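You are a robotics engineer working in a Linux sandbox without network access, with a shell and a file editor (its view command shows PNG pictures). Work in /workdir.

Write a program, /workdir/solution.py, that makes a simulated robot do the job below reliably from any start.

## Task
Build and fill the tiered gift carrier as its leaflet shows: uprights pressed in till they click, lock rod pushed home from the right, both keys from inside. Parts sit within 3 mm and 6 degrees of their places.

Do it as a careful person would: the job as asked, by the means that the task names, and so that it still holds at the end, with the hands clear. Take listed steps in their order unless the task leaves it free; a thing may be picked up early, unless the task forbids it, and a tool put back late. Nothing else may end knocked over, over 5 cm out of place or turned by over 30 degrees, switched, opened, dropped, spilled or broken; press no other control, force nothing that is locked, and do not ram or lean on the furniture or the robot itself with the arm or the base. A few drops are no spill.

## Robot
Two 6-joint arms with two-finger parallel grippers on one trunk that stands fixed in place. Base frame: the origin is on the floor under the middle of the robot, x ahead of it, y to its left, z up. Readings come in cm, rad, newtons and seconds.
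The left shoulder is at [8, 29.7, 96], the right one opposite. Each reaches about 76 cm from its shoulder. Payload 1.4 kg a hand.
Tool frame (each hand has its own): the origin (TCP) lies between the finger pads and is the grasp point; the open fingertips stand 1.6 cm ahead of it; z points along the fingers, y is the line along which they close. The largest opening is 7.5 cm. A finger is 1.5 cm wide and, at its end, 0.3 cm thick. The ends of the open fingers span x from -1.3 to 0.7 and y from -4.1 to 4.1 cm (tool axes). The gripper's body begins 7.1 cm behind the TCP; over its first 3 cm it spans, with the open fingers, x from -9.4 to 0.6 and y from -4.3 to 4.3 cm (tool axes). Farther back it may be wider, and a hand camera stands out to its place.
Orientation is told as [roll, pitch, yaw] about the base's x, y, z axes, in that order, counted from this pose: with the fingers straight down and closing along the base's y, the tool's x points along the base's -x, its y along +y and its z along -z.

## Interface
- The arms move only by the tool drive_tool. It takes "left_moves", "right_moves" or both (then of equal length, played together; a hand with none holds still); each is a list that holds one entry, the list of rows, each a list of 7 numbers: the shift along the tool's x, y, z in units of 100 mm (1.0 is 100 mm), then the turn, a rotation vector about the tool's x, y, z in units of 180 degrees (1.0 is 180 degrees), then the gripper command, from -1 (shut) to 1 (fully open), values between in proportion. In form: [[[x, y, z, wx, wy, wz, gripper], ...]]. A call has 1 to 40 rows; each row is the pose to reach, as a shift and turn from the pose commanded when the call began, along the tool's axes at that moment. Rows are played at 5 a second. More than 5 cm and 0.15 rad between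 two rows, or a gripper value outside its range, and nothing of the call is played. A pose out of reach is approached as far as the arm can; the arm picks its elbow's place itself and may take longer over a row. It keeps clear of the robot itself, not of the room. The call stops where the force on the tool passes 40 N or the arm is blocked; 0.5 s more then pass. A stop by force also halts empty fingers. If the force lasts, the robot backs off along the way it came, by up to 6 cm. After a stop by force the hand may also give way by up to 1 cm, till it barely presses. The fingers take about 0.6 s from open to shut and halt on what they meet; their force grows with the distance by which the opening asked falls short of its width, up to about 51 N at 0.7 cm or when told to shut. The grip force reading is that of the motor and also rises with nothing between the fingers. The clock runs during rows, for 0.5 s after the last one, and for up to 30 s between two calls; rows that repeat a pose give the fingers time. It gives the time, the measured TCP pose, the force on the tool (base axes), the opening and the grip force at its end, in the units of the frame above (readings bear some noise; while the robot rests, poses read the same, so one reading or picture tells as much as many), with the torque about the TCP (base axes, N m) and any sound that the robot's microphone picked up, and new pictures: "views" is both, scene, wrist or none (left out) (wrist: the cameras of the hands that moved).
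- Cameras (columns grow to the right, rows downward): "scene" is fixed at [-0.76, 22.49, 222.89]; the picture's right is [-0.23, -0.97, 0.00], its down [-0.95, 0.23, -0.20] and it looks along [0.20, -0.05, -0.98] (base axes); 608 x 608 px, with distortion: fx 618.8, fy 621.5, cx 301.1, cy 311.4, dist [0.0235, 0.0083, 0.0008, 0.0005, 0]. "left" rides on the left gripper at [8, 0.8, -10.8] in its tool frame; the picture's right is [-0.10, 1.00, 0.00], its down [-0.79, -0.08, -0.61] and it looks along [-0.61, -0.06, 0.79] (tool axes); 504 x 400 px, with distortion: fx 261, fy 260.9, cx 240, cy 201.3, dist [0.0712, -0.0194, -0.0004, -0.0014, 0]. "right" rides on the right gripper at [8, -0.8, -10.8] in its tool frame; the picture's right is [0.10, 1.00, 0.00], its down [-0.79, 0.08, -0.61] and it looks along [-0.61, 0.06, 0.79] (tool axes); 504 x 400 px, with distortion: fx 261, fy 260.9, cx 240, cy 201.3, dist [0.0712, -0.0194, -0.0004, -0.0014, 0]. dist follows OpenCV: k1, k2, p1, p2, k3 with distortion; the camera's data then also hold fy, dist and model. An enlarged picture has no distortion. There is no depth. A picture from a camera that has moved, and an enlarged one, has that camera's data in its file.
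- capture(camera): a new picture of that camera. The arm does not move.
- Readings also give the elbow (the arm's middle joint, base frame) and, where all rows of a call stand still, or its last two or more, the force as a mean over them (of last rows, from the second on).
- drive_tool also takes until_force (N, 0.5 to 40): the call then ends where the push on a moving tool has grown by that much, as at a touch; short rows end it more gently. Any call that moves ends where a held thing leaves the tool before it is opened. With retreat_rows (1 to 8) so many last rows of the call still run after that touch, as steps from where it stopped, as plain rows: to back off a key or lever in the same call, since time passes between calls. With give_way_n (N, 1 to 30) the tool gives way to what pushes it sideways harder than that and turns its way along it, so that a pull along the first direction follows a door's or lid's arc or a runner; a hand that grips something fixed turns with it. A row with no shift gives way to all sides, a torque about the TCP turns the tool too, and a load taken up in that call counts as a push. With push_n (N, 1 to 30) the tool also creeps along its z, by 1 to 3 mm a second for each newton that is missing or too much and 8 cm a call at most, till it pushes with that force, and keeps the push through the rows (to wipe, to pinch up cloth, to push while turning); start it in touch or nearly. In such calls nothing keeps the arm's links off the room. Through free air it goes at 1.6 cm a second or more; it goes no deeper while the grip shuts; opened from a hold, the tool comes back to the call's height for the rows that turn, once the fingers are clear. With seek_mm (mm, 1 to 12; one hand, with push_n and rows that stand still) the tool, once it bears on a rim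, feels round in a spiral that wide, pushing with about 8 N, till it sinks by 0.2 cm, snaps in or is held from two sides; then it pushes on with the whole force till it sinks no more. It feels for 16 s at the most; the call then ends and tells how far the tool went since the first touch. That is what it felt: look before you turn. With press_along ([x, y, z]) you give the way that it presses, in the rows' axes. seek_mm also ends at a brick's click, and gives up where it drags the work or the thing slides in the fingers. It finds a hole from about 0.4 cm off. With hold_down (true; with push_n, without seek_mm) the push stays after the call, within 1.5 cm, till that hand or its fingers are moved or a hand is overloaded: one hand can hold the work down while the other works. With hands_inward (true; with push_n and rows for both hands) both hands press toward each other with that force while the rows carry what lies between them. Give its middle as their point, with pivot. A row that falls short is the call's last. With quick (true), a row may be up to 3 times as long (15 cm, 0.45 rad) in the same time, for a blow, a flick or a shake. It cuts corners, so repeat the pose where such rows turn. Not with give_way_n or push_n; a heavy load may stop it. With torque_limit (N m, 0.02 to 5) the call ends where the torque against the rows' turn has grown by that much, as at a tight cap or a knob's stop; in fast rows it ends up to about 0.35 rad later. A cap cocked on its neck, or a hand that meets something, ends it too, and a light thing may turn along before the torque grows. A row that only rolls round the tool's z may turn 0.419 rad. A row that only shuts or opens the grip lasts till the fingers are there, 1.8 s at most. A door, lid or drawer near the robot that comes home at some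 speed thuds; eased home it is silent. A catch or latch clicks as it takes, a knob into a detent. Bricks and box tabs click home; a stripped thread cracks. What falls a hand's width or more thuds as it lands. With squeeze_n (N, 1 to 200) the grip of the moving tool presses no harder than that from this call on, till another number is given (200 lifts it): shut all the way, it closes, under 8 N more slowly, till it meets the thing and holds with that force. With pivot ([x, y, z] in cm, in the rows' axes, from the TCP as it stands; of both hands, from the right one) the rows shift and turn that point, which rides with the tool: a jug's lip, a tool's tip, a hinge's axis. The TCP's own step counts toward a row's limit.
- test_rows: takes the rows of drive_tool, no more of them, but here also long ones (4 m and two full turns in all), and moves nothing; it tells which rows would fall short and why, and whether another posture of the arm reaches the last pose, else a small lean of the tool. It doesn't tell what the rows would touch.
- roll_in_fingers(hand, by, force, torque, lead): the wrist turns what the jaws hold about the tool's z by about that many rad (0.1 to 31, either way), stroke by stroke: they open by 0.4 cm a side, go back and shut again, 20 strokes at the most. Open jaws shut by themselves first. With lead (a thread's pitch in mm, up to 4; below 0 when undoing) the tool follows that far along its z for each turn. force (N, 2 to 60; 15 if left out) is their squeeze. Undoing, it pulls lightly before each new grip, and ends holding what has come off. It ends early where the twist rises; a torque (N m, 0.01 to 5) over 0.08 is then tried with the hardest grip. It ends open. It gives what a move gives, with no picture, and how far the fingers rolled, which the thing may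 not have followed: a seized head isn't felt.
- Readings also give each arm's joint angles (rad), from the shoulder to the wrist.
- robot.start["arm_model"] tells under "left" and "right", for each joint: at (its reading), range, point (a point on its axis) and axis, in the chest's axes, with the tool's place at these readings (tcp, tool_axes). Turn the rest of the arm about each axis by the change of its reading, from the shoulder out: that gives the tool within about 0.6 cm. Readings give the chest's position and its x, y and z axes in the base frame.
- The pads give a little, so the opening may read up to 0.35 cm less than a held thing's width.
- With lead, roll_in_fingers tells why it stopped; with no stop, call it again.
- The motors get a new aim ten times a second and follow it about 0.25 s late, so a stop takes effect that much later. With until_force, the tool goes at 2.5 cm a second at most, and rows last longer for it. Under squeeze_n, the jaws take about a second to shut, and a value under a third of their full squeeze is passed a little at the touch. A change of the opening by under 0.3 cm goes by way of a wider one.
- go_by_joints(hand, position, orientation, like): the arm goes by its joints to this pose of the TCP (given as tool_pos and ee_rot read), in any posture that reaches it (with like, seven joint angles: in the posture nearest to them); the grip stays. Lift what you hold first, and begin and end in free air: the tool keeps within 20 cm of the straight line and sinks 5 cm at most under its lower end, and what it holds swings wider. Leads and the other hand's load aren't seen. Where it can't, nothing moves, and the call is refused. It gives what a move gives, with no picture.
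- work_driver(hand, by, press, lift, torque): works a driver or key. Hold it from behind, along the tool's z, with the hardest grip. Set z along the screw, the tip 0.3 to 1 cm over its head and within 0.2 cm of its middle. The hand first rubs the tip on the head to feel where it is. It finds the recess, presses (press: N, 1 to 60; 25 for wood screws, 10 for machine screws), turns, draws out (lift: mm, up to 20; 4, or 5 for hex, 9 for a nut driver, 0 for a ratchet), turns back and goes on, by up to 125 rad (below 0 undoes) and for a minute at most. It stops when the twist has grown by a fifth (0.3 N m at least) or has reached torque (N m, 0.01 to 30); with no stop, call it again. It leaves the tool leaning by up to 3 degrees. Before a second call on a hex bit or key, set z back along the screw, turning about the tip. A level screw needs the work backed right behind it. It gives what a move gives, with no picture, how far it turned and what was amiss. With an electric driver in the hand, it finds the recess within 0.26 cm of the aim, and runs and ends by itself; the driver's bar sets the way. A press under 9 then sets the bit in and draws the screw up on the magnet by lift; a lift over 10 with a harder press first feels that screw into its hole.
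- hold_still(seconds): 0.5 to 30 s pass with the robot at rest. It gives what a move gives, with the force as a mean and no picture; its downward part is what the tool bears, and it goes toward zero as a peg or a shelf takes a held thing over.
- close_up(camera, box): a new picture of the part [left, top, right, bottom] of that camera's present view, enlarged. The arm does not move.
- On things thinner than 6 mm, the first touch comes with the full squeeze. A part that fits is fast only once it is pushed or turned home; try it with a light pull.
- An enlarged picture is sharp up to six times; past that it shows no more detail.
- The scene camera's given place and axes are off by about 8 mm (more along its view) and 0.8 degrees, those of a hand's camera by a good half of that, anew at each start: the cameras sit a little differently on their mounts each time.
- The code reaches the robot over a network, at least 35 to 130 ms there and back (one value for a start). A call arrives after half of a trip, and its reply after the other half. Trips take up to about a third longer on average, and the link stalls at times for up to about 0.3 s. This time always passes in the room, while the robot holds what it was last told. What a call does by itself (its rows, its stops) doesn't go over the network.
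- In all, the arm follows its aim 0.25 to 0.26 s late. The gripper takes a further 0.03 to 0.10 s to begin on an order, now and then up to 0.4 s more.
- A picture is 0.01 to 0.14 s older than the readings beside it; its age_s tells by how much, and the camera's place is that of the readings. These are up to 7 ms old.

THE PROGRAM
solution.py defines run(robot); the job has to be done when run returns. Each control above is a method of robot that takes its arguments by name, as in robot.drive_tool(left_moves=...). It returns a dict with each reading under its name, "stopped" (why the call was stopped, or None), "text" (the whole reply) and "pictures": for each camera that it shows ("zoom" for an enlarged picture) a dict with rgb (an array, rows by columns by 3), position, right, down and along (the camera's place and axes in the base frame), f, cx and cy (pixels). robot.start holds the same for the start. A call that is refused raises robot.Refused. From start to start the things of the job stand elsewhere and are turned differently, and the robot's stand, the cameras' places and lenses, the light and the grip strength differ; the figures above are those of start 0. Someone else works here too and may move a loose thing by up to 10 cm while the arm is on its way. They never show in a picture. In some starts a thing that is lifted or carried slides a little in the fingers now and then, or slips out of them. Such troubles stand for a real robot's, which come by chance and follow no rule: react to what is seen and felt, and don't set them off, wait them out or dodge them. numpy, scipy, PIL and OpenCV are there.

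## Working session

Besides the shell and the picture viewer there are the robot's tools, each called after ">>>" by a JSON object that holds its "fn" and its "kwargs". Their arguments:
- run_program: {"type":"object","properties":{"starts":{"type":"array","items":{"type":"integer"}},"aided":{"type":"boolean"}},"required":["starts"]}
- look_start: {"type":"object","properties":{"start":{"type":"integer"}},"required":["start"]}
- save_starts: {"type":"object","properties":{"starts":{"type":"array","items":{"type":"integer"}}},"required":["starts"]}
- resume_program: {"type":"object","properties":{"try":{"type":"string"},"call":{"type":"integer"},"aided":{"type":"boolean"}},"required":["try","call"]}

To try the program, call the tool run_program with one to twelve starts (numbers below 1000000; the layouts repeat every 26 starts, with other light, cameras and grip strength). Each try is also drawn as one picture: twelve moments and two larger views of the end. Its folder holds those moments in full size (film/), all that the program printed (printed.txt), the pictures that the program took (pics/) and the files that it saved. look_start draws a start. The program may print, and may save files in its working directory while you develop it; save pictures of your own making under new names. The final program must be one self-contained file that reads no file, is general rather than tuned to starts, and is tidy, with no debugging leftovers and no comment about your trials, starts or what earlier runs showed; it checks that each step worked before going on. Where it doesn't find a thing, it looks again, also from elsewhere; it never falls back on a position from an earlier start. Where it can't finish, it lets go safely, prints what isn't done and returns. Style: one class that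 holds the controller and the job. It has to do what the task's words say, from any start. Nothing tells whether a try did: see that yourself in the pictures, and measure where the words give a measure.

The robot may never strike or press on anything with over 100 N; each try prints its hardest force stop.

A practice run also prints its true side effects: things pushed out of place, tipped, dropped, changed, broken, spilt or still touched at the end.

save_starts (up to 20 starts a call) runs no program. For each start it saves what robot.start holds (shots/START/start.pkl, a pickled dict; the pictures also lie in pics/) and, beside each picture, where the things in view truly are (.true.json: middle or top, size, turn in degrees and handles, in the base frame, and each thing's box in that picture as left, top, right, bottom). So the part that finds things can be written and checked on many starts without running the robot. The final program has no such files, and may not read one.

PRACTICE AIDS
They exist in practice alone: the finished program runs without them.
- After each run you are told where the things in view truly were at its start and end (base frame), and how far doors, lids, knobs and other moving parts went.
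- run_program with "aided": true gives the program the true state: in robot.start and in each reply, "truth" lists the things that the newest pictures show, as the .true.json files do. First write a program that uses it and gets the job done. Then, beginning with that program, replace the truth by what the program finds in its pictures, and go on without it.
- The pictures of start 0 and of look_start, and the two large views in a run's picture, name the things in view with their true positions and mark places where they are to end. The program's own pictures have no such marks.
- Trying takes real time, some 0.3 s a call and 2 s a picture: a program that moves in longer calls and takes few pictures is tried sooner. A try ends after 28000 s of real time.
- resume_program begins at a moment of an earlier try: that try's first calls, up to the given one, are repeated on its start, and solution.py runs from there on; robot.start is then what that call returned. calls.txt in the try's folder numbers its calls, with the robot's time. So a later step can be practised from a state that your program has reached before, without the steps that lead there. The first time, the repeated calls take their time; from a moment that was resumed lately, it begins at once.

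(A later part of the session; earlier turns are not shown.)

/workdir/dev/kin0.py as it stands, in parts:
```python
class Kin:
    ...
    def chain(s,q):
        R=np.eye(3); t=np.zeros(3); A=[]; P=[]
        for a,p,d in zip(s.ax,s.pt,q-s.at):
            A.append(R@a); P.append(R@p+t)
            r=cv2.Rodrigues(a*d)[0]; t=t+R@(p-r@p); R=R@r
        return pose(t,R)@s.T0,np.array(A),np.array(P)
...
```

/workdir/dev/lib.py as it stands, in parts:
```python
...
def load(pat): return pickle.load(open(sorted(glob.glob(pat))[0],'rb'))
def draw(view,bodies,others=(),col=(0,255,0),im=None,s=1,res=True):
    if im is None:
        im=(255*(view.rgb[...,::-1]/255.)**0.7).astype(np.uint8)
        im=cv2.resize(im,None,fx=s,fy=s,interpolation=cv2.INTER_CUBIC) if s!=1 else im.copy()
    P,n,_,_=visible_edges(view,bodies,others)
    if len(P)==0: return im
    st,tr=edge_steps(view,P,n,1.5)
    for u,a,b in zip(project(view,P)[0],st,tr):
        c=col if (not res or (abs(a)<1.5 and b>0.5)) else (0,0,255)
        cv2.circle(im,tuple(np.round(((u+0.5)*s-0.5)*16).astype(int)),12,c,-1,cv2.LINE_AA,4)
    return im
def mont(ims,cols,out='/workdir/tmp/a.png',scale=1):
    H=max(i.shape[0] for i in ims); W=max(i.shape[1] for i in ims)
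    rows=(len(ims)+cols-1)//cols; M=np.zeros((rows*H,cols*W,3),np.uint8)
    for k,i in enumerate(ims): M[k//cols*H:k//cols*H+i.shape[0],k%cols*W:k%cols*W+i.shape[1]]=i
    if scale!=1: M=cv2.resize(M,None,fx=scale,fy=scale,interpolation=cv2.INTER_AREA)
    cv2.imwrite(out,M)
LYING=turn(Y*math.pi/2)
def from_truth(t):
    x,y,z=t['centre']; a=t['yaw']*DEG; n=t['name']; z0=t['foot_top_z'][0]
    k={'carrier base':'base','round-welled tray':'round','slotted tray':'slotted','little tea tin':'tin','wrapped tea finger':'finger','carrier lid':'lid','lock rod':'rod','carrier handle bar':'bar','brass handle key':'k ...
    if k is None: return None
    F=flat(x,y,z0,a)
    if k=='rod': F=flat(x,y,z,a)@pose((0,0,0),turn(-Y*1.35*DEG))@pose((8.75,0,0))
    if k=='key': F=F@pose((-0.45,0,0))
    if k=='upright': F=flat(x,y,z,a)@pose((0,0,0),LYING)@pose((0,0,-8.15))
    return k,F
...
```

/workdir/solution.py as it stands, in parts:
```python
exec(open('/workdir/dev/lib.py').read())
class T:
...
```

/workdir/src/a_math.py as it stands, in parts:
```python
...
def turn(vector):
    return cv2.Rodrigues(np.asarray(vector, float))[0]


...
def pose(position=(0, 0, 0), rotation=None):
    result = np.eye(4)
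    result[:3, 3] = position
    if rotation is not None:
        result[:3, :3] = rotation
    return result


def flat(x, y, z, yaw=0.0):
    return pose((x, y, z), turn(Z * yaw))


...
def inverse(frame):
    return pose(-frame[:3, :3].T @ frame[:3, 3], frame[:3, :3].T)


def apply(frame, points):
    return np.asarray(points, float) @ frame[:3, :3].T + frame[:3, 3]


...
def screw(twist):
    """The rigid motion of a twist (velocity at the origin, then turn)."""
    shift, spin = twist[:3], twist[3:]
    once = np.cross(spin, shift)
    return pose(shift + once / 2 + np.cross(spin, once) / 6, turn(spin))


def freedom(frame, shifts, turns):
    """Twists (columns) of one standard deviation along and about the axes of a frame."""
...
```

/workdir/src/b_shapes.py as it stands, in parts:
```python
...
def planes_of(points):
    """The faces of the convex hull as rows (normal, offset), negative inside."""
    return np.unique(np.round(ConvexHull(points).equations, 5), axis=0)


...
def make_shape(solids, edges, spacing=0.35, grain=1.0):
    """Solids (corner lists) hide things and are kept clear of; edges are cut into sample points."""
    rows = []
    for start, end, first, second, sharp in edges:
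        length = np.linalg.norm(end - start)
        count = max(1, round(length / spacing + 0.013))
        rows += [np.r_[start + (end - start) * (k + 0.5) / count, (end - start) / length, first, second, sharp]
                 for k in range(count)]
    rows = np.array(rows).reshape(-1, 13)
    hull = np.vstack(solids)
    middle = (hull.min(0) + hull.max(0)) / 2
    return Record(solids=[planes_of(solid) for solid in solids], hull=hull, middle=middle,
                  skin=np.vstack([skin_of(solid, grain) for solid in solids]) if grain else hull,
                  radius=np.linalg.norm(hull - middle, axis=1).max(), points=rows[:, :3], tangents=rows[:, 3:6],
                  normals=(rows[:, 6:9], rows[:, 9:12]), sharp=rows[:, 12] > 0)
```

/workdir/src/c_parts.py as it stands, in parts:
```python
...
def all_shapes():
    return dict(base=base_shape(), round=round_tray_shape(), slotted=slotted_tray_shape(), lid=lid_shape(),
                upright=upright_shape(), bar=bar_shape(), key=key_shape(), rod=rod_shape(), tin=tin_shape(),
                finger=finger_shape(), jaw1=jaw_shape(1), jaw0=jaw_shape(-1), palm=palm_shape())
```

>>> {"fn": "run_program", "kwargs": {"starts": [4]}}

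```text
start 4: the program ran to its end; ended at 58 s after 51 calls; force stops 0; side effects: none; picture: runs/009_start4/film.png
truly, at the start (base frame, cm): carrier base middle [39.0, -1.0, 75.2], turned -96.0 degrees; round-welled tray middle [38.1, 22.0, 76.2], turned -85.0 degrees; slotted tray middle [37.9, -27.7, 76.2], turned -83.0 degrees; little tea tin middle [26.5, 36.2, 75.3], turned -44.0 degrees; little tea tin middle [50.4, 33.1, 75.3], turned -32.0 degrees; little tea tin middle [43.0, 36.5, 75.3], turned 28.0 degrees; wrapped tea finger middle [48.9, -39.2, 75.1], turned 3.0 degrees; wrapped tea finger middle [35.4, -52.1, 75.1], turned -126.0 degrees; wrapped tea finger middle [53.5, -49.8, 75.1], turned 154.0 degrees; carrier lid middle [53.0, 20.5, 75.7], turned -90.0 degrees; lock rod middle [55.9, -27.8, 74.5], turned -84.0 degrees; carrier handle bar middle [53.2, -2.4, 74.6], turned -85.0 degrees; brass handle key middle [24.8, -24.2, 74.8], turned 4.0 degrees; brass handle key middle [35.6, -41.1, 74.8], turned -133.0 degrees; carrier upright middle [26.3, 11.1, 74.6], turned -102.0 degrees; carrier upright middle [24.6, -10.5, 74.6], turned -90.0 degrees
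truly, at the end (base frame, cm): carrier base middle [39.0, -1.0, 75.2], turned -96.0 degrees; round-welled tray middle [38.1, 22.0, 76.2], turned -85.0 degrees; slotted tray middle [37.9, -27.7, 76.2], turned -83.0 degrees; little tea tin middle [26.5, 36.2, 75.3], turned -44.0 degrees; little tea tin middle [50.4, 33.1, 75.3], turned -32.0 degrees; little tea tin middle [43.0, 36.5, 75.3], turned 28.0 degrees; wrapped tea finger middle [48.9, -39.2, 75.1], turned 3.0 degrees; wrapped tea finger middle [35.4, -52.1, 75.1], turned -126.0 degrees; wrapped tea finger middle [53.5, -49.8, 75.1], turned 154.0 degrees; carrier lid middle [53.0, 20.5, 75.7], turned -90.0 degrees; lock rod middle [55.9, -27.8, 74.5], turned -84.0 degrees; carrier handle bar middle [53.2, -2.4, 74.6], turned -85.0 degrees; brass handle key middle [24.8, -24.2, 74.8], turned 4.0 degrees; brass handle key middle [35.6, -41.1, 74.8], turned -133.0 degrees; carrier upright middle [26.3, 11.1, 74.6], turned -102.0 degrees; carrier upright middle [24.6, -10.5, 74.6], turned -90.0 degrees
-1] [-12.3   1.7 -13.7]
+1 [18 20 12 25 13 15] [ 2  0  4 -2  6  0] [-12.5   1.4 -14. ]
+1 [16 19 15 21 11 13] [5 2 2 3 9 3] [-12.    1.9 -14.2]
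+1 [19 20 19 19 12 15] [ 2  2 -1  6  8  2] [-13.4   1.2 -15.4]
zero [19 20 19 20 12 15] [ 3  3 -1  6  8  2] [-13.3   1.3 -15.3]
zero [19 20 19 20 12 15] [ 3  3 -1  6  8  2] [-13.3   1.3 -15.3]
-2 [19 20 17 22 12 15] [ 1  0 -1  2  6  0] [-13.3   1.3 -15. ]
-2 [18 22 10 19 12 13] [ 0 -4  4  3  4 -1] [-10.7   0.2 -13.5]
-2 [17 22  9 19 13 14] [-1 -6  2  1  2 -4] [-10.3   0.5 -13.5]
-2 [16 21  6 19 14 15] [-3 -7  3 -1 -2 -7] [ -9.4   0.1 -12.2]
-2 [15 21 -1 22 12 12] [-3 -8  8 -5 -1 -7] [-7.8 -0.6 -9.8]
-2 [14 21 -2 20 11 13] [ -4 -11   7  -6  -2  -9] [-7.1 -0.9 -9.5]
-2 [10 19 -1 20  8  7] [ -2 -11   4  -7  -2  -6] [-6.2  0.6 -9. ]
-2 [ 9 19 -2 18  9  4] [ -3 -12   2  -7  -4  -5] [-5.4  0.6 -8.5]
-2 [ 6 15 -1  9  7  2] [ -2 -11  -1   0  -5  -6] [-3.1  0.5 -6.6]
-2 [ 3 12 -7 11  3 -4] [ -1 -10   4  -4  -3  -2] [-1.2  0.3 -3.7]
-2 [ 3  8 -7  9  5 -4] [-3 -7  1 -4 -7 -4] [-0.6 -0.1 -1.6]
-2 [ 0  7 -6  9  5 -4] [-2 -9 -1 -6 -9 -6] [ 0.2  1.3 -1.5]
-2 [-4  7 -9  7 -4 -9] [  0 -11  -1  -5  -2  -3] [ 1.4  0.8 -0.7]
-2 [ -6   6 -16   8  -5  -9] [  0 -11   4  -8  -3  -5] [3.4 0.3 2.1]
-2 [ -7   3 -18  -1  -5 -15] [ -1 -11   4  -2  -5  -2] [ 5.9 -0.9  4.5]
-2 [ -8   4 -21   3  -3 -14] [ -2 -14   4  -7  -9  -5] [ 6.4 -0.2  4.8]
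ramp [-16  -9 -26 -16 -15 -22] [ -4 -11   0   2  -8  -7] [12.9 -2.2 13.7]
ramp [-26 -20 -34 -23 -27 -34] [ -4 -10  -3  -1  -5  -5] [17.9 -2.  21.4]
ramp [-37 -31 -48 -34 -35 -46] [-3 -9  1  0 -8 -3] [25.7 -2.3 32.3]
ramp [-47 -43 -55 -45 -42 -55] [ -3  -7  -2   1 -10  -4] [31.8 -1.6 41.5]
ramp [-58 -46 -68 -51 -57 -62] [ -3 -13   1  -2  -6  -7] [37.3 -1.9 48.4]
time: 57.9
left_tool_pos: [45.73, 4.81, 94.84]
left_ee_rot: [-0.046, -0.681, -0.436]
left_contact_force: [-1.6, 1.1, -0.7]
left_ft_torque: [0.0, 0.0, 0.06]
left_opening: 7.49
left_grasp_force: 0.0
left_joint angles: [0.569, 0.328, 0.0, 1.67, 0.461, 1.607, 0.103]
left_elbow: [14.9, 24.31, 120.99]
right_tool_pos: [27.67, -44.19, 95.9]
right_ee_rot: [-0.012, 0.011, -0.002]
right_contact_force: [0.0, -1.2, 0.1]
right_ft_torque: [0.04, 0.02, 0.0]
right_opening: 7.49
right_grasp_force: 0.0
right_joint angles: [-0.49, 0.101, 0.0, 1.805, 1.241, 1.587, -0.487]
right_elbow: [10.11, -32.21, 122.31]
left joints allow a turn about the tool's z of: [2.094, -1.92]
chest position: [0.01, 0.01, 95.99]
chest axes: [[1.0, 0.0, 0.0], [0.0, 1.0, 0.0], [0.0, 0.0, 1.0]]
```

```bash
cd /workdir; head -26 runs/009_start4/printed.txt
```

```text
[0.626 0.375 1.739 0.512 1.665 0.165]
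s [  1  -7 -13  19  -4   1] [ -1   7  13 -19   4  -1] [-0.6 -0.9  5.7]
zero [  0  -2 -14  17  -4   2] [  0   2  14 -17   4  -2] [ 0.1 -0.8  4. ]
zero [ -1  -2 -12  15  -4   1] [  1   2  12 -15   4  -2] [ 0.  -0.6  3.6]
zero [ -1  -2 -12  15  -4   1] [  1   2  11 -14   4  -2] [ 0.  -0.6  3.5]
zero [  0  -2 -10  13  -4   2] [  0   2  10 -13   4  -3] [-0.2 -0.7  3.1]
hold [ 0 -2 -9 12 -4  2] [  0   2   9 -12   4  -3] [-0.3 -0.6  2.9]
+1 [-1 -1 -5  7 -4  1] [ 2  2  5 -5  5 -1] [-0.3 -0.3  1.5]
+1 [ 1 -1 -1  4 -2  1] [ 1  3  2 -1  4 -1] [-0.9 -0.6  0.6]
+1 [ 1 -1  3  4 -3  1] [ 2  4 -1  0  5  0] [-1.9  0.1 -0.6]
+1 [ 2 -2  4  2 -1  1] [ 2  6 -1  3  4  2] [-1.9  0.2 -0.7]
+1 [-2  4  0 10 -3  1] [ 7  1  3 -4  7  2] [-2.   1.8 -2.6]
+1 [2 3 2 8 0 2] [4 3 2 0 5 2] [-2.7  0.7 -2.6]
+1 [ 4  3 10  1  0  1] [ 3  4 -5  8  7  4] [-3.8  0.7 -4.4]
+1 [ 5  3 10  2  3  1] [ 2  6 -4  8  5  4] [-4.1  0.5 -4.4]
+1 [6 5 9 7 3 2] [ 3  4 -2  3  5  5] [-5.   0.9 -5.2]
+1 [6 5 9 7 3 2] [ 4  5 -1  5  6  6] [-5.   0.9 -5.3]
+1 [ 9  9 11  8  5  8] [ 2  2 -2  5  5  0] [-6.7  0.5 -7.9]
+1 [10  9 12  7  6 10] [ 2  3 -2  7  5 -1] [-6.9  0.4 -8.1]
+1 [ 8  9 13 11  2  7] [ 5  5 -3  4 10  2] [-7.8  1.2 -8.5]
+1 [10  8 15 10  4  8] [ 4  6 -4  6  9  2] [-8.2  1.3 -8.7]
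+1 [ 9  8 16  9  4  8] [ 6  7 -4  8 10  3] [-8.2  1.4 -8.9]
+1 [13 13 12 21 11  8] [ 2  3  1 -2  4  4] [-10.2   2.  -10.7]
+1 [13 13 12 21 11  8] [ 3  4  1 -1  5  4] [-10.2   2.  -10.8]
+1 [17 14 11 21 11 10] [1 4 3 0 5 4] [-10.9   0.7 -10.8]
+1 [17 18 15 23 12 15] [ 2  1  1 -1  6 -1] [-12.3   1.7 -13.7]
```

```bash
cd /workdir
cp -r src tmp/src_old
python - <<'E'
import re
p='/workdir/src/b_shapes.py'; s=open(p).read()
s=s.replace("""        rows += [np.r_[start + (end - start) * (k + 0.5) / count, (end - start) / length, first, second, sharp]
                 for k in range(count)]""","""        step = (end - start) / count
        rows += [np.r_[start + step * (k + 0.5), step, first, second, sharp] for k in range(count)]""")
s=s.replace("tangents=rows[:, 3:6]","steps=rows[:, 3:6]")
s=s.replace("return Record(solids=[planes_of(solid) for solid in solids], hull=hull,","return Record(solids=[planes_of(solid) for solid in solids], pieces=solids, hull=hull,")
open(p,'w').write(s)
E
cat > src/d_fit.py <<'E'


# ---------------------------------------------------------------- fitting shapes to pictures

BINS = 8


def camera_frame(picture):
    axes = np.array([picture['right'], picture['down'], picture['along']], float).T
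    return pose(picture['position'], Rotation.from_matrix(axes).as_matrix())


def lens_of(picture):
    return Record(f=picture['f'], centre=np.array([picture['cx'], picture['cy']]),
                  size=np.array(np.shape(picture['rgb'])[1::-1]))


def make_view(picture, frame):
    """A picture with its camera and its colour gradients."""
    rgb = np.asarray(picture['rgb'])
    tone = cv2.GaussianBlur(np.log(rgb.astype(np.float32) + 25), (0, 0), 0.9)
    return Record(rgb=rgb, tone=tone, frame=frame, maps={}, **vars(lens_of(picture)),
                  slopes=[cv2.Sobel(tone, cv2.CV_32F, dx, 1 - dx, scale=1 / 8) for dx in (1, 0)])


def project(view, points):
    local = apply(inverse(view.frame), points)
    return view.f * local[..., :2] / np.maximum(local[..., 2:], 0.5) + view.centre, local[..., 2]


def in_picture(view, points, margin=3):
    pixels, depth = project(view, points)
    return (depth > 3) & (pixels > margin).all(-1) & (pixels < view.size - 1 - margin).all(-1)


def pixel_rates(view, points):
    """How the points' pixels move (n, 2, 6) under a twist."""
    local = apply(inverse(view.frame), points)
    axes = view.frame[:3, :3].T
    shift = view.f / local[:, 2, None, None] * (axes[:2] - (local[:, :2] / local[:, 2:])[..., None] * axes[2])
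    return np.concatenate([shift, np.cross(points[:, None], shift)], axis=2)


def hidden(eye, points, bodies):
    """Which points lie behind one of the bodies (shape, pose), seen from the eye."""
    result = np.zeros(len(points), bool)
    for shape, frame in bodies:
        back = inverse(frame)
        start = apply(back, eye)
        rays = apply(back, points) - start
        reach = np.clip(rays @ (shape.middle - start) / (rays * rays).sum(1), 0, 1)
        near = np.flatnonzero(np.linalg.norm(start + reach[:, None] * rays - shape.middle, axis=1) < shape.radius)
        for planes in shape.solids if len(near) else ():
            rates = rays[near] @ planes[:, :3].T + 1e-9
            cuts = -(planes[:, :3] @ start + planes[:, 3] + 0.02) / rates
            enters, leaves = np.where(rates < 0, cuts, 0).max(1), np.where(rates > 0, cuts, 1).min(1)
            result[near] |= np.maximum(enters, 0) < np.minimum(leaves, 1)
    return result


def visible_edges(view, bodies, others, margin=3):
    """Samples of the bodies' edges that the view shows, each weighted by its length in the picture."""
    eye, found = view.frame[:3, 3], []
    for number, (shape, frame) in enumerate(bodies):
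        sight = apply(inverse(frame), eye) - shape.points
        sight /= np.linalg.norm(sight, axis=1)[:, None]
        first, second = ((normal * sight).sum(1) for normal in shape.normals)
        shown = np.where(shape.sharp, np.maximum(first, second) > 0.12, first * second < 0)
        shown &= np.abs((shape.steps * sight).sum(1)) < 0.985 * np.linalg.norm(shape.steps, axis=1)
        found.append(np.c_[apply(frame, shape.points[shown]), shape.steps[shown] @ frame[:3, :3].T,
                           np.full(shown.sum(), number)])
    found = np.vstack(found)
    found = found[in_picture(view, found[:, :3], margin)]
    found = found[~hidden(eye, found[:, :3], list(bodies) + list(others))]
    rates = pixel_rates(view, found[:, :3])
    along = (rates[..., :3] @ found[:, 3:6, None])[..., 0]
    lengths = np.linalg.norm(along, axis=1)
    return Record(points=found[:, :3], pixels=project(view, found[:, :3])[0], rates=rates, owner=found[:, 6].astype(int),
                  normals=along[:, ::-1] * (-1, 1) / lengths[:, None], weight=np.minimum(lengths / 4, 1))


def edge_maps(view, blur):
    """Per direction, how much edge lies within about `blur` pixels of each place."""
    if 'sharp' not in view.maps:
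        gx, gy = view.slopes
        xx, xy, yy = (cv2.GaussianBlur(cv2.transform(a * b, np.ones((1, 3), np.float32)), (0, 0), 0.8)
                      for a, b in ((gx, gx), (gx, gy), (gy, gy)))
        view.maps['sharp'] = []
        for angle in np.arange(BINS) * math.pi / BINS:
            c, s = math.cos(angle), math.sin(angle)
            across = np.sqrt(np.maximum(c * c * xx + 2 * c * s * xy + s * s * yy, 0))
            along = np.sqrt(np.maximum(xx + yy - across * across, 0))
            excess = np.maximum(across - 2 * along, 0) ** 2
            view.maps['sharp'].append(excess / (excess + 0.04 ** 2))
    if blur not in view.maps:
        step = max(1, blur // 2)
        maps = []
        for sharp in view.maps['sharp']:
            small = cv2.resize(sharp, None, fx=1 / step, fy=1 / step, interpolation=cv2.INTER_AREA)
            near, around = (cv2.GaussianBlur(small, (0, 0), size / step) for size in (blur, 2 * blur + 3))
            maps.append(np.pad((near - 0.7 * around) * math.hypot(1, blur / 1.5), 1))
        view.maps[blur] = np.array(maps), step
    return view.maps[blur]


def edge_steps(view, edges, reach):
    """For each sample, the distance along its normal to the likeliest edge, and that edge's strength."""
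    offsets = np.arange(-math.ceil(2 * reach) - 1, math.ceil(2 * reach) + 1.1, 0.5)
    normals, sums = edges.normals[:, None], 0
    for side in (-2, 0, 2):
        spots = edges.pixels[:, None] + offsets[:, None] * normals + side * normals[..., ::-1] * (1, -1)
        sums = sums + sum(cv2.remap(slope, spots.astype(np.float32), None, cv2.INTER_CUBIC) * normals[..., k, None]
                          for k, slope in enumerate(view.slopes))
    strength = np.linalg.norm(sums, axis=2) / 3
    before, here, after = strength[:, :-2], strength[:, 1:-1], strength[:, 2:]
    worth = ((here > before) & (here >= after)) * here / (here + 0.1) * np.exp(-0.5 * (offsets[1:-1] / reach) ** 2)
    rows, best = np.arange(len(worth)), worth.argmax(1)
    before, here, after = before[rows, best], here[rows, best], after[rows, best]
    steps = offsets[1:-1][best] + 0.25 * (after - before) / np.maximum(2 * here - before - after, 1e-9)
    return steps, here ** 2 / (here ** 2 + 0.025 ** 2) * (worth.max(1) > 0)


def search(view, bodies, twists, others):
    """Likely values of the freedoms, best first, from a swarm that settles on ever sharper edge maps."""
    random = np.random.default_rng(0)
    edges = visible_edges(view, bodies, others, -20)
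    keep = np.argsort(random.random(len(edges.owner)) / edges.weight)[:300]
    if len(keep) < 8:
        return []
    rates = edges.rates[keep] @ twists[edges.owner[keep]]
    gains, axes = np.linalg.svd(rates.reshape(2 * len(keep), -1) / math.sqrt(len(keep)), full_matrices=False)[1:]
    count = min(7, (gains > 0.8).sum())
    if not count:
        return []
    gains, axes = gains[:count], axes[:count]
    rates, pixels = (rates @ axes.T).astype(np.float32), edges.pixels[keep].astype(np.float32)
    bins = np.round(np.arctan2(*edges.normals[keep].T[::-1]) / math.pi * BINS).astype(np.int32) % BINS

    def leaders(swarm, blur, number, gap):
        maps, step = edge_maps(view, blur)
        columns, rows = (np.clip((pixels[:, k] + 0.5 + swarm.astype(np.float32) @ rates[:, k].T) / step + 1,
                                 0, maps.shape[2 - k] - 1).astype(np.int32) for k in (0, 1))
        scores = maps.ravel()[(bins * maps.shape[1] + rows) * maps.shape[2] + columns].mean(1)
        order = swarm[np.argsort(0.003 * (swarm ** 2).sum(1) - scores)[:600]]
        free, chosen = np.ones(len(order), bool), []
        while free.any() and len(chosen) < number:
            chosen.append(free.argmax())
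            free &= np.linalg.norm((order - order[chosen[-1]]) * gains, axis=1) > gap
        return order[chosen]

    size = int(np.clip(150 * np.prod(np.maximum(gains / 2, 1)), 300, 1500))
    swarm = random.normal(size=(3 * size, count)) * 1.2
    for blur in [blur for blur in (16, 8, 4, 2) if blur <= max(2, gains[0] / 3)] + [1]:
        for spread in (1.2, 0.6):
            best = leaders(swarm, blur, 40, 0.7 * blur)
            noise = random.normal(size=(size, count)) * np.minimum(spread * blur / gains, 0.6) / math.sqrt(count / 3)
            parents = random.integers(len(best), size=size) * random.integers(1, 3, size) // 2
            swarm = np.vstack([best, best[parents] + noise])
    return list(leaders(swarm, 1, 3, 3.0) @ axes)


def settle(view, posed, twists, others, values):
    """Draw the bodies' edges onto those of the picture, starting from these values of the freedoms."""
    for reach in (3.0, 2.0, 1.5, 1.5):
        edges = visible_edges(view, posed(values), others)
        if len(edges.owner) < 8:
            return None
        rows = (edges.normals[:, None] @ edges.rates @ twists[edges.owner])[:, 0]
        steps, trust = edge_steps(view, edges, reach)
        amounts = np.bincount(edges.owner, edges.weight, len(twists))
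        share = trust * edges.weight / (1 + amounts[edges.owner] / 60)
        change = np.zeros(len(values))
        for _ in range(4):
            weights = share / (1 + ((steps - rows @ change) / (0.6 * reach)) ** 2) ** 2
            information = rows.T @ (rows * weights[:, None]) + np.eye(len(values))
            change = np.linalg.solve(information, rows.T @ (weights * steps) - values)
        values = values + change
    support = np.bincount(edges.owner, edges.weight * trust * (np.abs(steps - rows @ change) < 1.5), len(twists))
    return Record(values=values, spread=np.linalg.inv(information), amounts=amounts,
                  matches=support / np.maximum(amounts, 5),
                  merit=support.sum() / (amounts.sum() + 10) - 0.003 * values @ values / len(twists))


def fit(view, posed, twists, others=()):
    """The values of the freedoms (each of unit variance) that lay the bodies' edges best on the view; or None.

    posed(values) gives the bodies (shape, pose), and twists (body, 6, freedom) how they move with the values.
    """
    rest = np.zeros(twists.shape[2])
    results = [settle(view, posed, twists, others, values) for values in search(view, posed(rest), twists, others) + [rest]]
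    return max((result for result in results if result), key=lambda result: result.merit, default=None)


def fit_alone(view, shape, frame, twists, others=()):
    """The pose of one body that fits the view best, and how well it does."""
    result = fit(view, lambda values: [(shape, screw(twists @ values) @ frame)], twists[None], others)
    if result is None:
        return frame, 0.0
    return screw(twists @ result.values) @ frame, result.matches[0]
E
python - <<'E'
p='/workdir/src/e_arm.py'; s=open(p).read()
s=s[:s.index('def joint_angles')]+'''def joint_angles(arm, tools):
    """The joint angles for tool poses (..., 4, 4), elbow up; not a number where a pose is too far."""
    foot, shoulder, elbow, knuckle = arm.points[:4]
    wrist = tools[..., :3, :3] @ arm.wrist_in_tool + tools[..., :3, 3] - foot
    heading = np.arctan2(wrist[..., 1], wrist[..., 0])
    rows = tools[..., :3, :3] @ DOWN
    cos, sin = np.cos(heading)[..., None], np.sin(heading)[..., None]
    out, across = cos * rows[..., 0, :] + sin * rows[..., 1, :], cos * rows[..., 1, :] - sin * rows[..., 0, :]
    pitch, roll = np.arctan2(out[..., 2], rows[..., 2, 2]), -np.arcsin(np.clip(across[..., 2], -1, 1))
    spin = np.arctan2(across[..., 0], across[..., 1])
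    drop = knuckle[2] - arm.wrist[2]
    ahead = np.hypot(wrist[..., 0], wrist[..., 1]) + drop * np.sin(pitch) - (shoulder[0] - foot[0])
    above = wrist[..., 2] + drop * np.cos(pitch) - (shoulder[2] - foot[2])
    upper, fore = np.linalg.norm(elbow - shoulder), np.linalg.norm(knuckle - elbow)
    cosine = (ahead ** 2 + above ** 2 - upper ** 2 - fore ** 2) / (2 * upper * fore)
    bend = np.arccos(np.where(np.abs(cosine) < 1, cosine, np.nan))
    lean = np.arctan2(ahead, above) - np.arctan2(fore * np.sin(bend), upper + fore * cosine)
    bend = bend - math.atan2(knuckle[0] - elbow[0], knuckle[2] - elbow[2])
    signs = np.sign(arm.axes[range(6), (2, 1, 1, 1, 0, 2)])
    return SQUARE + signs * np.stack([heading, lean, bend, pitch - lean - bend, roll, spin], axis=-1)


def joint_room(arm, tools):
    """How far the postures for the tool poses are from a joint limit, a stretched elbow or a locked wrist."""
    angles = joint_angles(arm, tools)
    room = np.minimum(angles - arm.range[:, 0], arm.range[:, 1] - angles).min(-1)
    room = np.minimum(room, np.minimum((angles[..., 2] - 0.4) / 2, 1.25 - np.abs(angles[..., 4] - SQUARE[4])))
    return np.nan_to_num(room, nan=-1.0)


def error_twists(arm, angles):
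    """How the true tool differs from its reading (6, 24), for errors of one standard deviation each.

    They are: the joints' zero points, their sag under weight, the arm's mounting, and what remains at the tool.
    """
    tool, axes, points = chain(arm, angles)
    joints = np.c_[np.cross(points, axes), axes].T * DEG
    levers = (np.cross(apply(tool, (-4, 0, -9)) - points, -Z) * axes).sum(1)
    return np.c_[joints * (1.0, 1.0, 1.0, 1.8, 1.8, 2.2), joints * levers * (0, 0.015, 0.02, 0.06, 0.06, 0.06),
                 freedom(pose(arm.points[0]), 0.12, 0.12), freedom(tool, 0.09, 0.18)]
'''
open(p,'w').write(s)
p='/workdir/dev/lib.py'; s=open(p).read()
s=s.replace("""    P,n,_,_=visible_edges(view,bodies,others)
    if len(P)==0: return im
    st,tr=edge_steps(view,P,n,1.5)
    for u,a,b in zip(project(view,P)[0],st,tr):""","""    e=visible_edges(view,bodies,others) if bodies else None
    if e is None or len(e.owner)==0: return im
    st,tr=edge_steps(view,e,1.5)
    for u,a,b in zip(e.pixels,st,tr):""")
s=s.replace("LYING=turn(Y*math.pi/2)\n","").replace("pose((0,0,0),LYING)","pose((0,0,0),turn(Y*math.pi/2))")
s+="def view_of(p): return make_view(p,camera_frame(p))\n"
open(p,'w').write(s)
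E
cat > tmp/t10.py <<'E'
exec(open('dev/lib.py').read())
S=all_shapes(); stats={}; cams={}
spots=dict(base=[('wood',(0,0,1.8))],bar=[('wood',(0,0,1.2))],upright=[('wood',(-.6,0,5))],lid=[('red',(4,0,1.17)),('gold',(0,0,3.38))],round=[('gold',(0,0,1.79)),('red',(7.78,0,4.48))],key=[('gold',(-.6,0,1.6))],rod=[('rodg',(-8,0,.1)),('rodh',(1,0,.5))],tin=[('tin',(1.85,0,2.55))],finger=[('fing',(0,3.6,2.2))])
for s in [0,1,2,3,5,6,7,8,9,10,11,12]:
    for f in sorted(glob.glob(f'runs/007_start{s}/s0[123]*.pkl')):
        d=load(f); v=view_of(d['pic']); T=[from_truth(t) for t in load(f'runs/007_start{s}/s00*.pkl')['truth']]; T=[t for t in T if t]
        B=[(S[k],F) for k,F in T]; tw=freedom(v.frame,(.8,.8,1.5),.8)
        t0=time.time(); r=fit(v,lambda x:[(a,screw(tw@x)@F) for a,F in B],np.array([tw]*len(B)))
        if r is None: continue
        v.frame=inverse(screw(tw@r.values))@v.frame; cams[f]=v.frame
        g=np.stack(np.meshgrid(np.arange(25,60.),np.arange(-55,55.),[74.]),-1).reshape(-1,3); g=g[in_picture(v,g)]; px=project(v,g)[0].round().astype(int)
        L=np.log(cv2.GaussianBlur(v.rgb,(0,0),.7).astype(np.float32)+8); C=np.dstack([L[...,0]-L[...,1],L[...,2]-L[...,1],L.mean(2)])
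        c=C[px[:,1],px[:,0]]; c0=np.median(c[(np.abs(c[:,:2])<.25).all(1)&(c[:,2]>4.2)],0)
        stats.setdefault('table0',[]).append(c0); stats.setdefault('merit',[]).append([r.merit,time.time()-t0,0])
        for (k,F),m,am in zip(T,r.matches,r.amounts):
            if am>10: stats.setdefault('m_'+k,[]).append([m,am,0])
            for name,p in spots.get(k,()):
                P=apply(F,[p])
                if in_picture(v,P)[0] and not hidden(v.frame[:3,3],P+Z*.3,B)[0]:
                    u=project(v,P)[0][0].round().astype(int); c=C[u[1],u[0]]-c0
                    if name=='tin': name='blue' if c[1]>0 else 'green'
                    if name=='fing': name='orange' if c[1]<-.5 else 'white'
                    stats.setdefault(name,[]).append(c)
pickle.dump(cams,open('tmp/cams.pkl','wb'))
for k,a in sorted(stats.items()): a=np.array(a); print('%10s'%k,len(a),*[np.round(np.percentile(a,p,axis=0),2) for p in (3,50,97)])
E
python tmp/t10.py
```

```text
      blue 32 [-0.32  0.15 -0.53] [-0.23  0.25 -0.38] [-0.09  0.31 -0.07]
      gold 84 [ 0.17 -0.83 -0.72] [ 0.26 -0.73 -0.18] [ 0.32 -0.65  0.08]
     green 33 [-0.32 -0.44 -0.47] [-0.28 -0.39 -0.31] [-0.13 -0.25 -0.04]
     m_bar 32 [ 0.92 51.52  0.  ] [  0.97 157.43   0.  ] [  0.99 196.19   0.  ]
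    m_base 36 [ 0.81 44.36  0.  ] [  0.9  413.11   0.  ] [  0.98 625.79   0.  ]
  m_finger 54 [ 0.57 68.93  0.  ] [  0.76 124.83   0.  ] [  0.94 139.61   0.  ]
     m_key 39 [ 0.85 16.43  0.  ] [ 0.96 35.98  0.  ] [ 0.98 39.18  0.  ]
     m_lid 25 [  0.87 157.98   0.  ] [  0.97 410.56   0.  ] [  0.99 456.45   0.  ]
     m_rod 25 [ 0.91 42.47  0.  ] [  0.98 100.58   0.  ] [  0.99 107.01   0.  ]
   m_round 26 [  0.93 170.67   0.  ] [  0.97 477.72   0.  ] [  0.99 513.47   0.  ]
 m_slotted 25 [  0.94 327.72   0.  ] [  0.98 521.59   0.  ] [  0.99 563.14   0.  ]
     m_tin 68 [ 0.78 44.19  0.  ] [ 0.96 91.59  0.  ] [ 0.99 96.99  0.  ]
 m_upright 28 [ 0.65 41.31  0.  ] [  0.78 118.2    0.  ] [  0.9  161.92   0.  ]
     merit 36 [0.87 0.32 0.  ] [0.92 0.38 0.  ] [0.95 0.48 0.  ]
    orange 17 [ 0.3  -1.23 -0.29] [ 0.38 -1.2  -0.21] [ 0.41 -1.05 -0.13]
       red 49 [ 0.82 -0.17 -0.78] [ 0.93 -0.13 -0.63] [ 1.03 -0.08 -0.48]
      rodg 24 [ 0.1  -0.59 -0.3 ] [ 0.19 -0.48 -0.06] [ 0.25 -0.26  0.22]
      rodh 18 [ 0.24 -0.15 -1.  ] [ 0.3  -0.11 -0.92] [ 0.34 -0.07 -0.76]
    table0 36 [-0.09 -0.06  4.85] [-0.04 -0.02  4.93] [-0.01  0.01  5.2 ]
     white 36 [ 0.04 -0.09  0.35] [ 0.08 -0.08  0.43] [ 0.09 -0.02  0.5 ]
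      wood 75 [ 0.24 -0.16 -0.84] [ 0.32 -0.13 -0.7 ] [ 0.36 -0.07 -0.49]
```

```bash
cd /workdir; cat > src/e_find.py <<'E'


# ---------------------------------------------------------------- finding things by their colour and outline

COLOURS = dict(table=(0, 0, 0), shadow=(0, 0, -0.6), black=(0, 0, -1.5), white=(0.08, -0.08, 0.43),
               wood=(0.31, -0.12, -0.7), red=(0.9, -0.13, -0.63), gold=(0.23, -0.65, -0.2), orange=(0.38, -1.2, -0.2),
               blue=(-0.23, 0.25, -0.35), green=(-0.28, -0.39, -0.3))
CELL = 0.3
GRID = np.stack(np.meshgrid(np.arange(12, 80, CELL), np.arange(-75, 75, CELL)), axis=-1)


def from_above(view, image, height):
    """An image of the view, laid out over the level plane at that height; and which cells it covers."""
    points = np.dstack([GRID, np.full(GRID.shape[:2], height)])
    pixels = project(view, points)[0].astype(np.float32)
    return cv2.remap(image, pixels, None, cv2.INTER_LINEAR), in_picture(view, points)


def colour_map(view, height):
    """For each pixel the number of the nearest colour, taken relative to the colour of the table."""
    tone = np.log(cv2.GaussianBlur(view.rgb, (0, 0), 0.7).astype(np.float32) + 8)
    colour = np.dstack([tone[..., 0] - tone[..., 1], tone[..., 2] - tone[..., 1], tone.mean(2)])
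    plan, covered = from_above(view, colour, height)
    grey = plan[covered & (GRID[..., 0] > 25) & (GRID[..., 0] < 62)]
    grey = grey[(np.abs(grey[:, :2]).max(1) < 0.25) & (grey[:, 2] > 4.0)]
    colour -= np.median(grey, axis=0) if len(grey) > 100 else (-0.04, -0.02, 4.9)
    return np.argmin([(((colour - np.float32(entry)) * np.float32((1, 1, 0.4))) ** 2).sum(2)
                      for entry in COLOURS.values()], axis=0)


def stencil(shape, frame):
    """A filter that answers 1 to the shape's footprint with nothing like it around."""
    size = 2 * math.ceil((shape.radius + 3) / CELL) + 1
    inside = np.zeros((size, size), np.uint8)
    for piece in shape.pieces:
        cells = cv2.convexHull(np.round((apply(frame, piece)[:, :2] / CELL + size // 2) * 16).astype(np.int32))
        cv2.fillConvexPoly(inside, cells, 1, shift=4)
    away = cv2.distanceTransform(1 - inside, cv2.DIST_L2, 3) * CELL - 0.2 * apply(frame, shape.hull)[:, 2].max()
    around = (away > 0.3) & (away < 1.5)
    return (inside / inside.sum() - around / around.sum()).astype(np.float32)


def sightings(view, colours, kind, rest, names, height, others):
    """Where the view shows a part of this kind, in these colours, resting so on the table: (quality, pose)."""
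    wanted = np.isin(colours, [list(COLOURS).index(name) for name in names]).astype(np.float32)
    extent = np.ptp(apply(rest, kind.shape.hull), axis=0)
    plan, covered = from_above(view, wanted, height + 0.7 * extent[2])
    if plan.sum() * CELL ** 2 < 0.08 * extent[0] * extent[1]:
        return []
    left, top, width, depth = cv2.boundingRect((plan > 0.5).astype(np.uint8))
    window = np.s_[max(top - 9, 0):top + depth + 9, max(left - 9, 0):left + width + 9]
    yaws = np.arange(0, math.pi, np.clip(0.5 * extent[:2].min() / extent[:2].max(), 0.04, 0.2))
    scores = np.array([cv2.filter2D(plan[window], -1, stencil(kind.shape, flat(0, 0, 0, yaw) @ rest),
                                    borderType=cv2.BORDER_CONSTANT) for yaw in yaws])
    best, found = scores.max(0) * covered[window], []
    while best.max() > 0.3 and len(found) < 5:
        cell = np.unravel_index(best.argmax(), best.shape)
        spot, score = GRID[window][cell], best[cell]
        tries = []
        for half in (0,) if kind.even else (0, math.pi):
            frame = flat(*spot, height, yaws[scores[(slice(None), *cell)].argmax()] + half)
            twists = freedom(frame, (0.7, 0.7, 0.3), (0.3, 0.3, 6 if extent.max() > 6 else 15))
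            tries.append(fit_alone(view, kind.shape, frame @ rest, twists, others))
        frame, match = max(tries, key=lambda entry: entry[1])
        shown = in_picture(view, apply(frame, kind.shape.hull)).mean()
        found.append((match * (0.5 + 0.5 * shown) * min(1, 0.6 + 0.6 * score), frame))
        best[np.linalg.norm(GRID[window] - spot, axis=2) < max(2, 0.45 * extent[:2].max())] = 0
    return found
E
cat >> src/c_parts.py <<'E'
E
cat > tmp/t11.py <<'E'
exec(open('dev/lib.py').read())
import sys
S=all_shapes(); cams=pickle.load(open('tmp/cams.pkl','rb'))
def rest(k,R=np.eye(3)):
    h=S[k].hull@R.T; return pose(-np.r_[(h.min(0)+h.max(0))[:2]/2,h[:,2].min()],R)
R={k:rest(k) for k in S}; R['upright']=rest('upright',turn(Y*math.pi/2)); R['rod']=rest('rod',turn(-Y*1.35*DEG)); R['base']=np.eye(4); R['lid']=np.eye(4)
K={k:Record(shape=S[k],even=k not in('upright','rod','key')) for k in S}
W=[('base',['wood']),('bar',['wood']),('upright',['wood']),('round',['red','gold']),('slotted',['red','gold']),('lid',['red','gold']),('tin',['blue']),('tin',['green']),('finger',['white']),('finger',['orange']),('key',['gold']),('rod',['gold'])]
good={};bad={}
for s in [0,1,2,3,5,6,7,8,9,10,11,12]:
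    T=[t for t in map(from_truth,load(f'runs/007_start{s}/s00*.pkl')['truth']) if t]; best=np.zeros(len(T)); t0=time.time()
    for f in sorted(glob.glob(f'runs/007_start{s}/s0[123]*.pkl')):
        v=view_of(load(f)['pic']); C=colour_map(v,74); M=cams[f]@inverse(v.frame)
        for k,names in W:
            for q,F in sightings(v,C,K[k],R[k],names,74,[]):
                F=M@F; c=apply(F,S[k].middle)
                d=[np.linalg.norm((c-apply(G_,S[kk].middle))[:2]) for kk,G_ in T]; j=int(np.argmin(d))
                ax=2 if k=='upright' else 0; dot=F[:3,ax]@T[j][1][:3,ax]
                if T[j][0]==k and d[j]<1.5 and (k=='tin' or (abs(dot) if K[k].even else dot)>.97): best[j]=max(best[j],q)
                elif q>.5 and not(k=='upright' and d[j]>5 and q>.7): bad.setdefault(k,[]).append((round(float(q),2),s,T[j][0] if d[j]<5 else tuple(c[:2].round().astype(int).tolist())))
    for (k,_),b in zip(T,best): good.setdefault(k,[]).append((round(float(b),2),s))
    print(s,round(time.time()-t0,1),end='; ')
print()
for k in good: print(k,'good',sorted(good[k])[:4],'bad',sorted(bad.get(k,[]),key=lambda b:-b[0])[:5])
E
python tmp/t11.py
```

```text
0 14.0; 1 14.4; 2 14.8; 3 15.1; 5 15.8; 6 14.1; 7 13.6; 8 13.8; 9 13.2; 10 13.1; 11 15.2; 12 16.0; 
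base good [(0.72, 2), (0.88, 9), (0.88, 12), (0.9, 6)] bad []
round good [(0.94, 11), (0.95, 12), (0.96, 1), (0.97, 5)] bad [(0.89, 11, 'slotted'), (0.86, 5, 'slotted'), (0.86, 11, 'slotted'), (0.84, 5, 'slotted'), (0.84, 12, 'slotted')]
slotted good [(0.93, 2), (0.98, 0), (0.98, 1), (0.98, 3)] bad [(0.83, 11, 'round'), (0.79, 10, 'round'), (0.78, 9, 'round'), (0.78, 9, 'round'), (0.77, 5, 'round')]
tin good [(0.82, 11), (0.87, 11), (0.88, 5), (0.88, 12)] bad [(0.88, 11, 'tin'), (0.82, 11, 'tin'), (0.69, 11, 'tin'), (0.68, 11, 'tin'), (0.65, 11, 'tin')]
finger good [(0.0, 8), (0.58, 2), (0.61, 6), (0.61, 9)] bad [(0.69, 3, (71, 53)), (0.69, 10, (77, 2)), (0.66, 11, (64, 67)), (0.65, 3, 'rod'), (0.63, 3, (72, 25))]
lid good [(0.88, 2), (0.92, 5), (0.93, 9), (0.95, 11)] bad [(0.77, 8, 'slotted'), (0.76, 8, 'round'), (0.73, 8, 'slotted'), (0.71, 3, 'round'), (0.69, 7, 'round')]
rod good [(0.0, 1), (0.0, 2), (0.0, 3), (0.0, 6)] bad [(0.8, 5, (45, 21)), (0.8, 9, (26, -35)), (0.79, 9, (26, -17)), (0.78, 5, (45, 21)), (0.78, 9, (26, -25))]
bar good [(0.88, 2), (0.94, 5), (0.96, 12), (0.97, 1)] bad [(0.74, 8, 'upright'), (0.74, 8, (31, -10)), (0.73, 8, (31, -10)), (0.73, 10, 'upright'), (0.73, 11, 'upright')]
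key good [(0.0, 0), (0.0, 0), (0.0, 1), (0.0, 1)] bad [(0.8, 8, (49, 21)), (0.76, 1, (54, -30)), (0.76, 11, 'slotted'), (0.75, 1, (54, -30)), (0.75, 8, (42, -30))]
upright good [(0.75, 1), (0.82, 6), (0.92, 0), (0.93, 12)] bad [(0.85, 11, 'bar'), (0.84, 3, 'bar'), (0.84, 9, 'bar'), (0.84, 12, 'bar'), (0.83, 7, 'bar')]
```

```bash
cd /workdir; python - <<'E'
p='/workdir/src/e_find.py'; s=open(p).read()
s=s.replace('''def stencil(shape, frame):
    """A filter that answers 1 to the shape's footprint with nothing like it around."""''','''def stencils(shape, frame):
    """Filters that take the mean over the shape's footprint and over a band around it."""''')
s=s.replace("return (inside / inside.sum() - around / around.sum()).astype(np.float32)","return [(area / area.sum()).astype(np.float32) for area in (inside, around)]")
s=s.replace('''    wanted = np.isin(colours, [list(COLOURS).index(name) for name in names]).astype(np.float32)
''','''    wanted = np.isin(colours, [list(COLOURS).index(name) for name in names])
''')
s=s.replace('''    plan, covered = from_above(view, wanted, height + 0.7 * extent[2])
''','''    plan, covered = from_above(view, wanted.astype(np.float32), height + 0.7 * extent[2])
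    clutter = from_above(view, (colours > 1).astype(np.float32), height + 0.7 * extent[2])[0]
''')
s=s.replace('''    scores = np.array([cv2.filter2D(plan[window], -1, stencil(kind.shape, flat(0, 0, 0, yaw) @ rest),
                                    borderType=cv2.BORDER_CONSTANT) for yaw in yaws])
''','''    scores = np.array([np.subtract(*(cv2.filter2D(layer[window], -1, stencil, borderType=cv2.BORDER_CONSTANT)
                                     for layer, stencil in zip((plan, clutter), stencils(kind.shape, flat(0, 0, 0, yaw) @ rest))))
                       for yaw in yaws])
''')
open(p,'w').write(s)
E
python tmp/t11.py; cat > tmp/t12.py <<'E'
exec(open('dev/lib.py').read())
pal=np.array([(128,128,128),(90,90,90),(0,0,0),(255,255,255),(40,60,110),(0,0,220),(0,220,220),(0,130,255),(255,80,0),(0,200,0)],np.uint8)
ims=[]
for s in (8,2,3):
    v=view_of(load(f'runs/007_start{s}/s01*.pkl')['pic']); ims+=[v.rgb[...,::-1],pal[colour_map(v,74)]]
mont(ims[::2]+ims[1::2],3,scale=.6)
E
python tmp/t12.py
```

```text
0 15.8; 1 15.7; 2 16.3; 3 17.7; 5 15.7; 6 15.6; 7 15.6; 8 15.9; 9 15.3; 10 15.2; 11 17.5; 12 15.2; 
base good [(0.72, 2), (0.88, 9), (0.88, 12), (0.9, 6)] bad []
round good [(0.89, 11), (0.95, 12), (0.96, 1), (0.97, 5)] bad [(0.89, 11, 'slotted'), (0.86, 5, 'slotted'), (0.86, 11, 'slotted'), (0.84, 5, 'slotted'), (0.84, 12, 'slotted')]
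slotted good [(0.93, 2), (0.98, 0), (0.98, 1), (0.98, 3)] bad [(0.79, 10, 'round'), (0.78, 9, 'round'), (0.78, 9, 'round'), (0.77, 5, 'round'), (0.77, 6, 'round')]
tin good [(0.85, 11), (0.87, 5), (0.87, 11), (0.88, 12)] bad [(0.88, 11, 'tin'), (0.82, 11, 'tin'), (0.69, 11, 'tin'), (0.68, 11, 'tin'), (0.65, 11, 'tin')]
finger good [(0.58, 2), (0.61, 6), (0.61, 9), (0.64, 12)] bad [(0.68, 10, (77, 2)), (0.66, 11, (64, 67)), (0.65, 3, 'rod'), (0.63, 3, (71, 53)), (0.62, 9, (64, -18))]
lid good [(0.88, 2), (0.92, 5), (0.93, 9), (0.93, 11)] bad [(0.77, 8, 'slotted'), (0.73, 8, 'slotted'), (0.71, 3, 'round'), (0.69, 7, 'round'), (0.68, 8, 'round')]
rod good [(0.0, 1), (0.0, 10), (0.0, 11), (0.75, 12)] bad [(0.77, 9, (26, -17)), (0.76, 9, (26, -25)), (0.75, 9, (26, 43)), (0.74, 9, (26, 17)), (0.74, 11, (21, 20))]
bar good [(0.88, 2), (0.94, 5), (0.96, 12), (0.97, 1)] bad [(0.74, 3, (31, -2)), (0.74, 8, 'upright'), (0.74, 8, (31, -10)), (0.73, 8, (31, -10)), (0.73, 10, 'upright')]
key good [(0.0, 1), (0.0, 1), (0.0, 2), (0.0, 5)] bad [(0.77, 5, 'key'), (0.76, 5, 'key'), (0.6, 11, (20, 66)), (0.58, 1, 'key'), (0.58, 11, (20, 28))]
upright good [(0.75, 1), (0.82, 6), (0.92, 0), (0.93, 12)] bad [(0.85, 11, 'bar'), (0.84, 3, 'bar'), (0.84, 9, 'bar'), (0.84, 10, 'bar'), (0.84, 12, 'bar')]
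```

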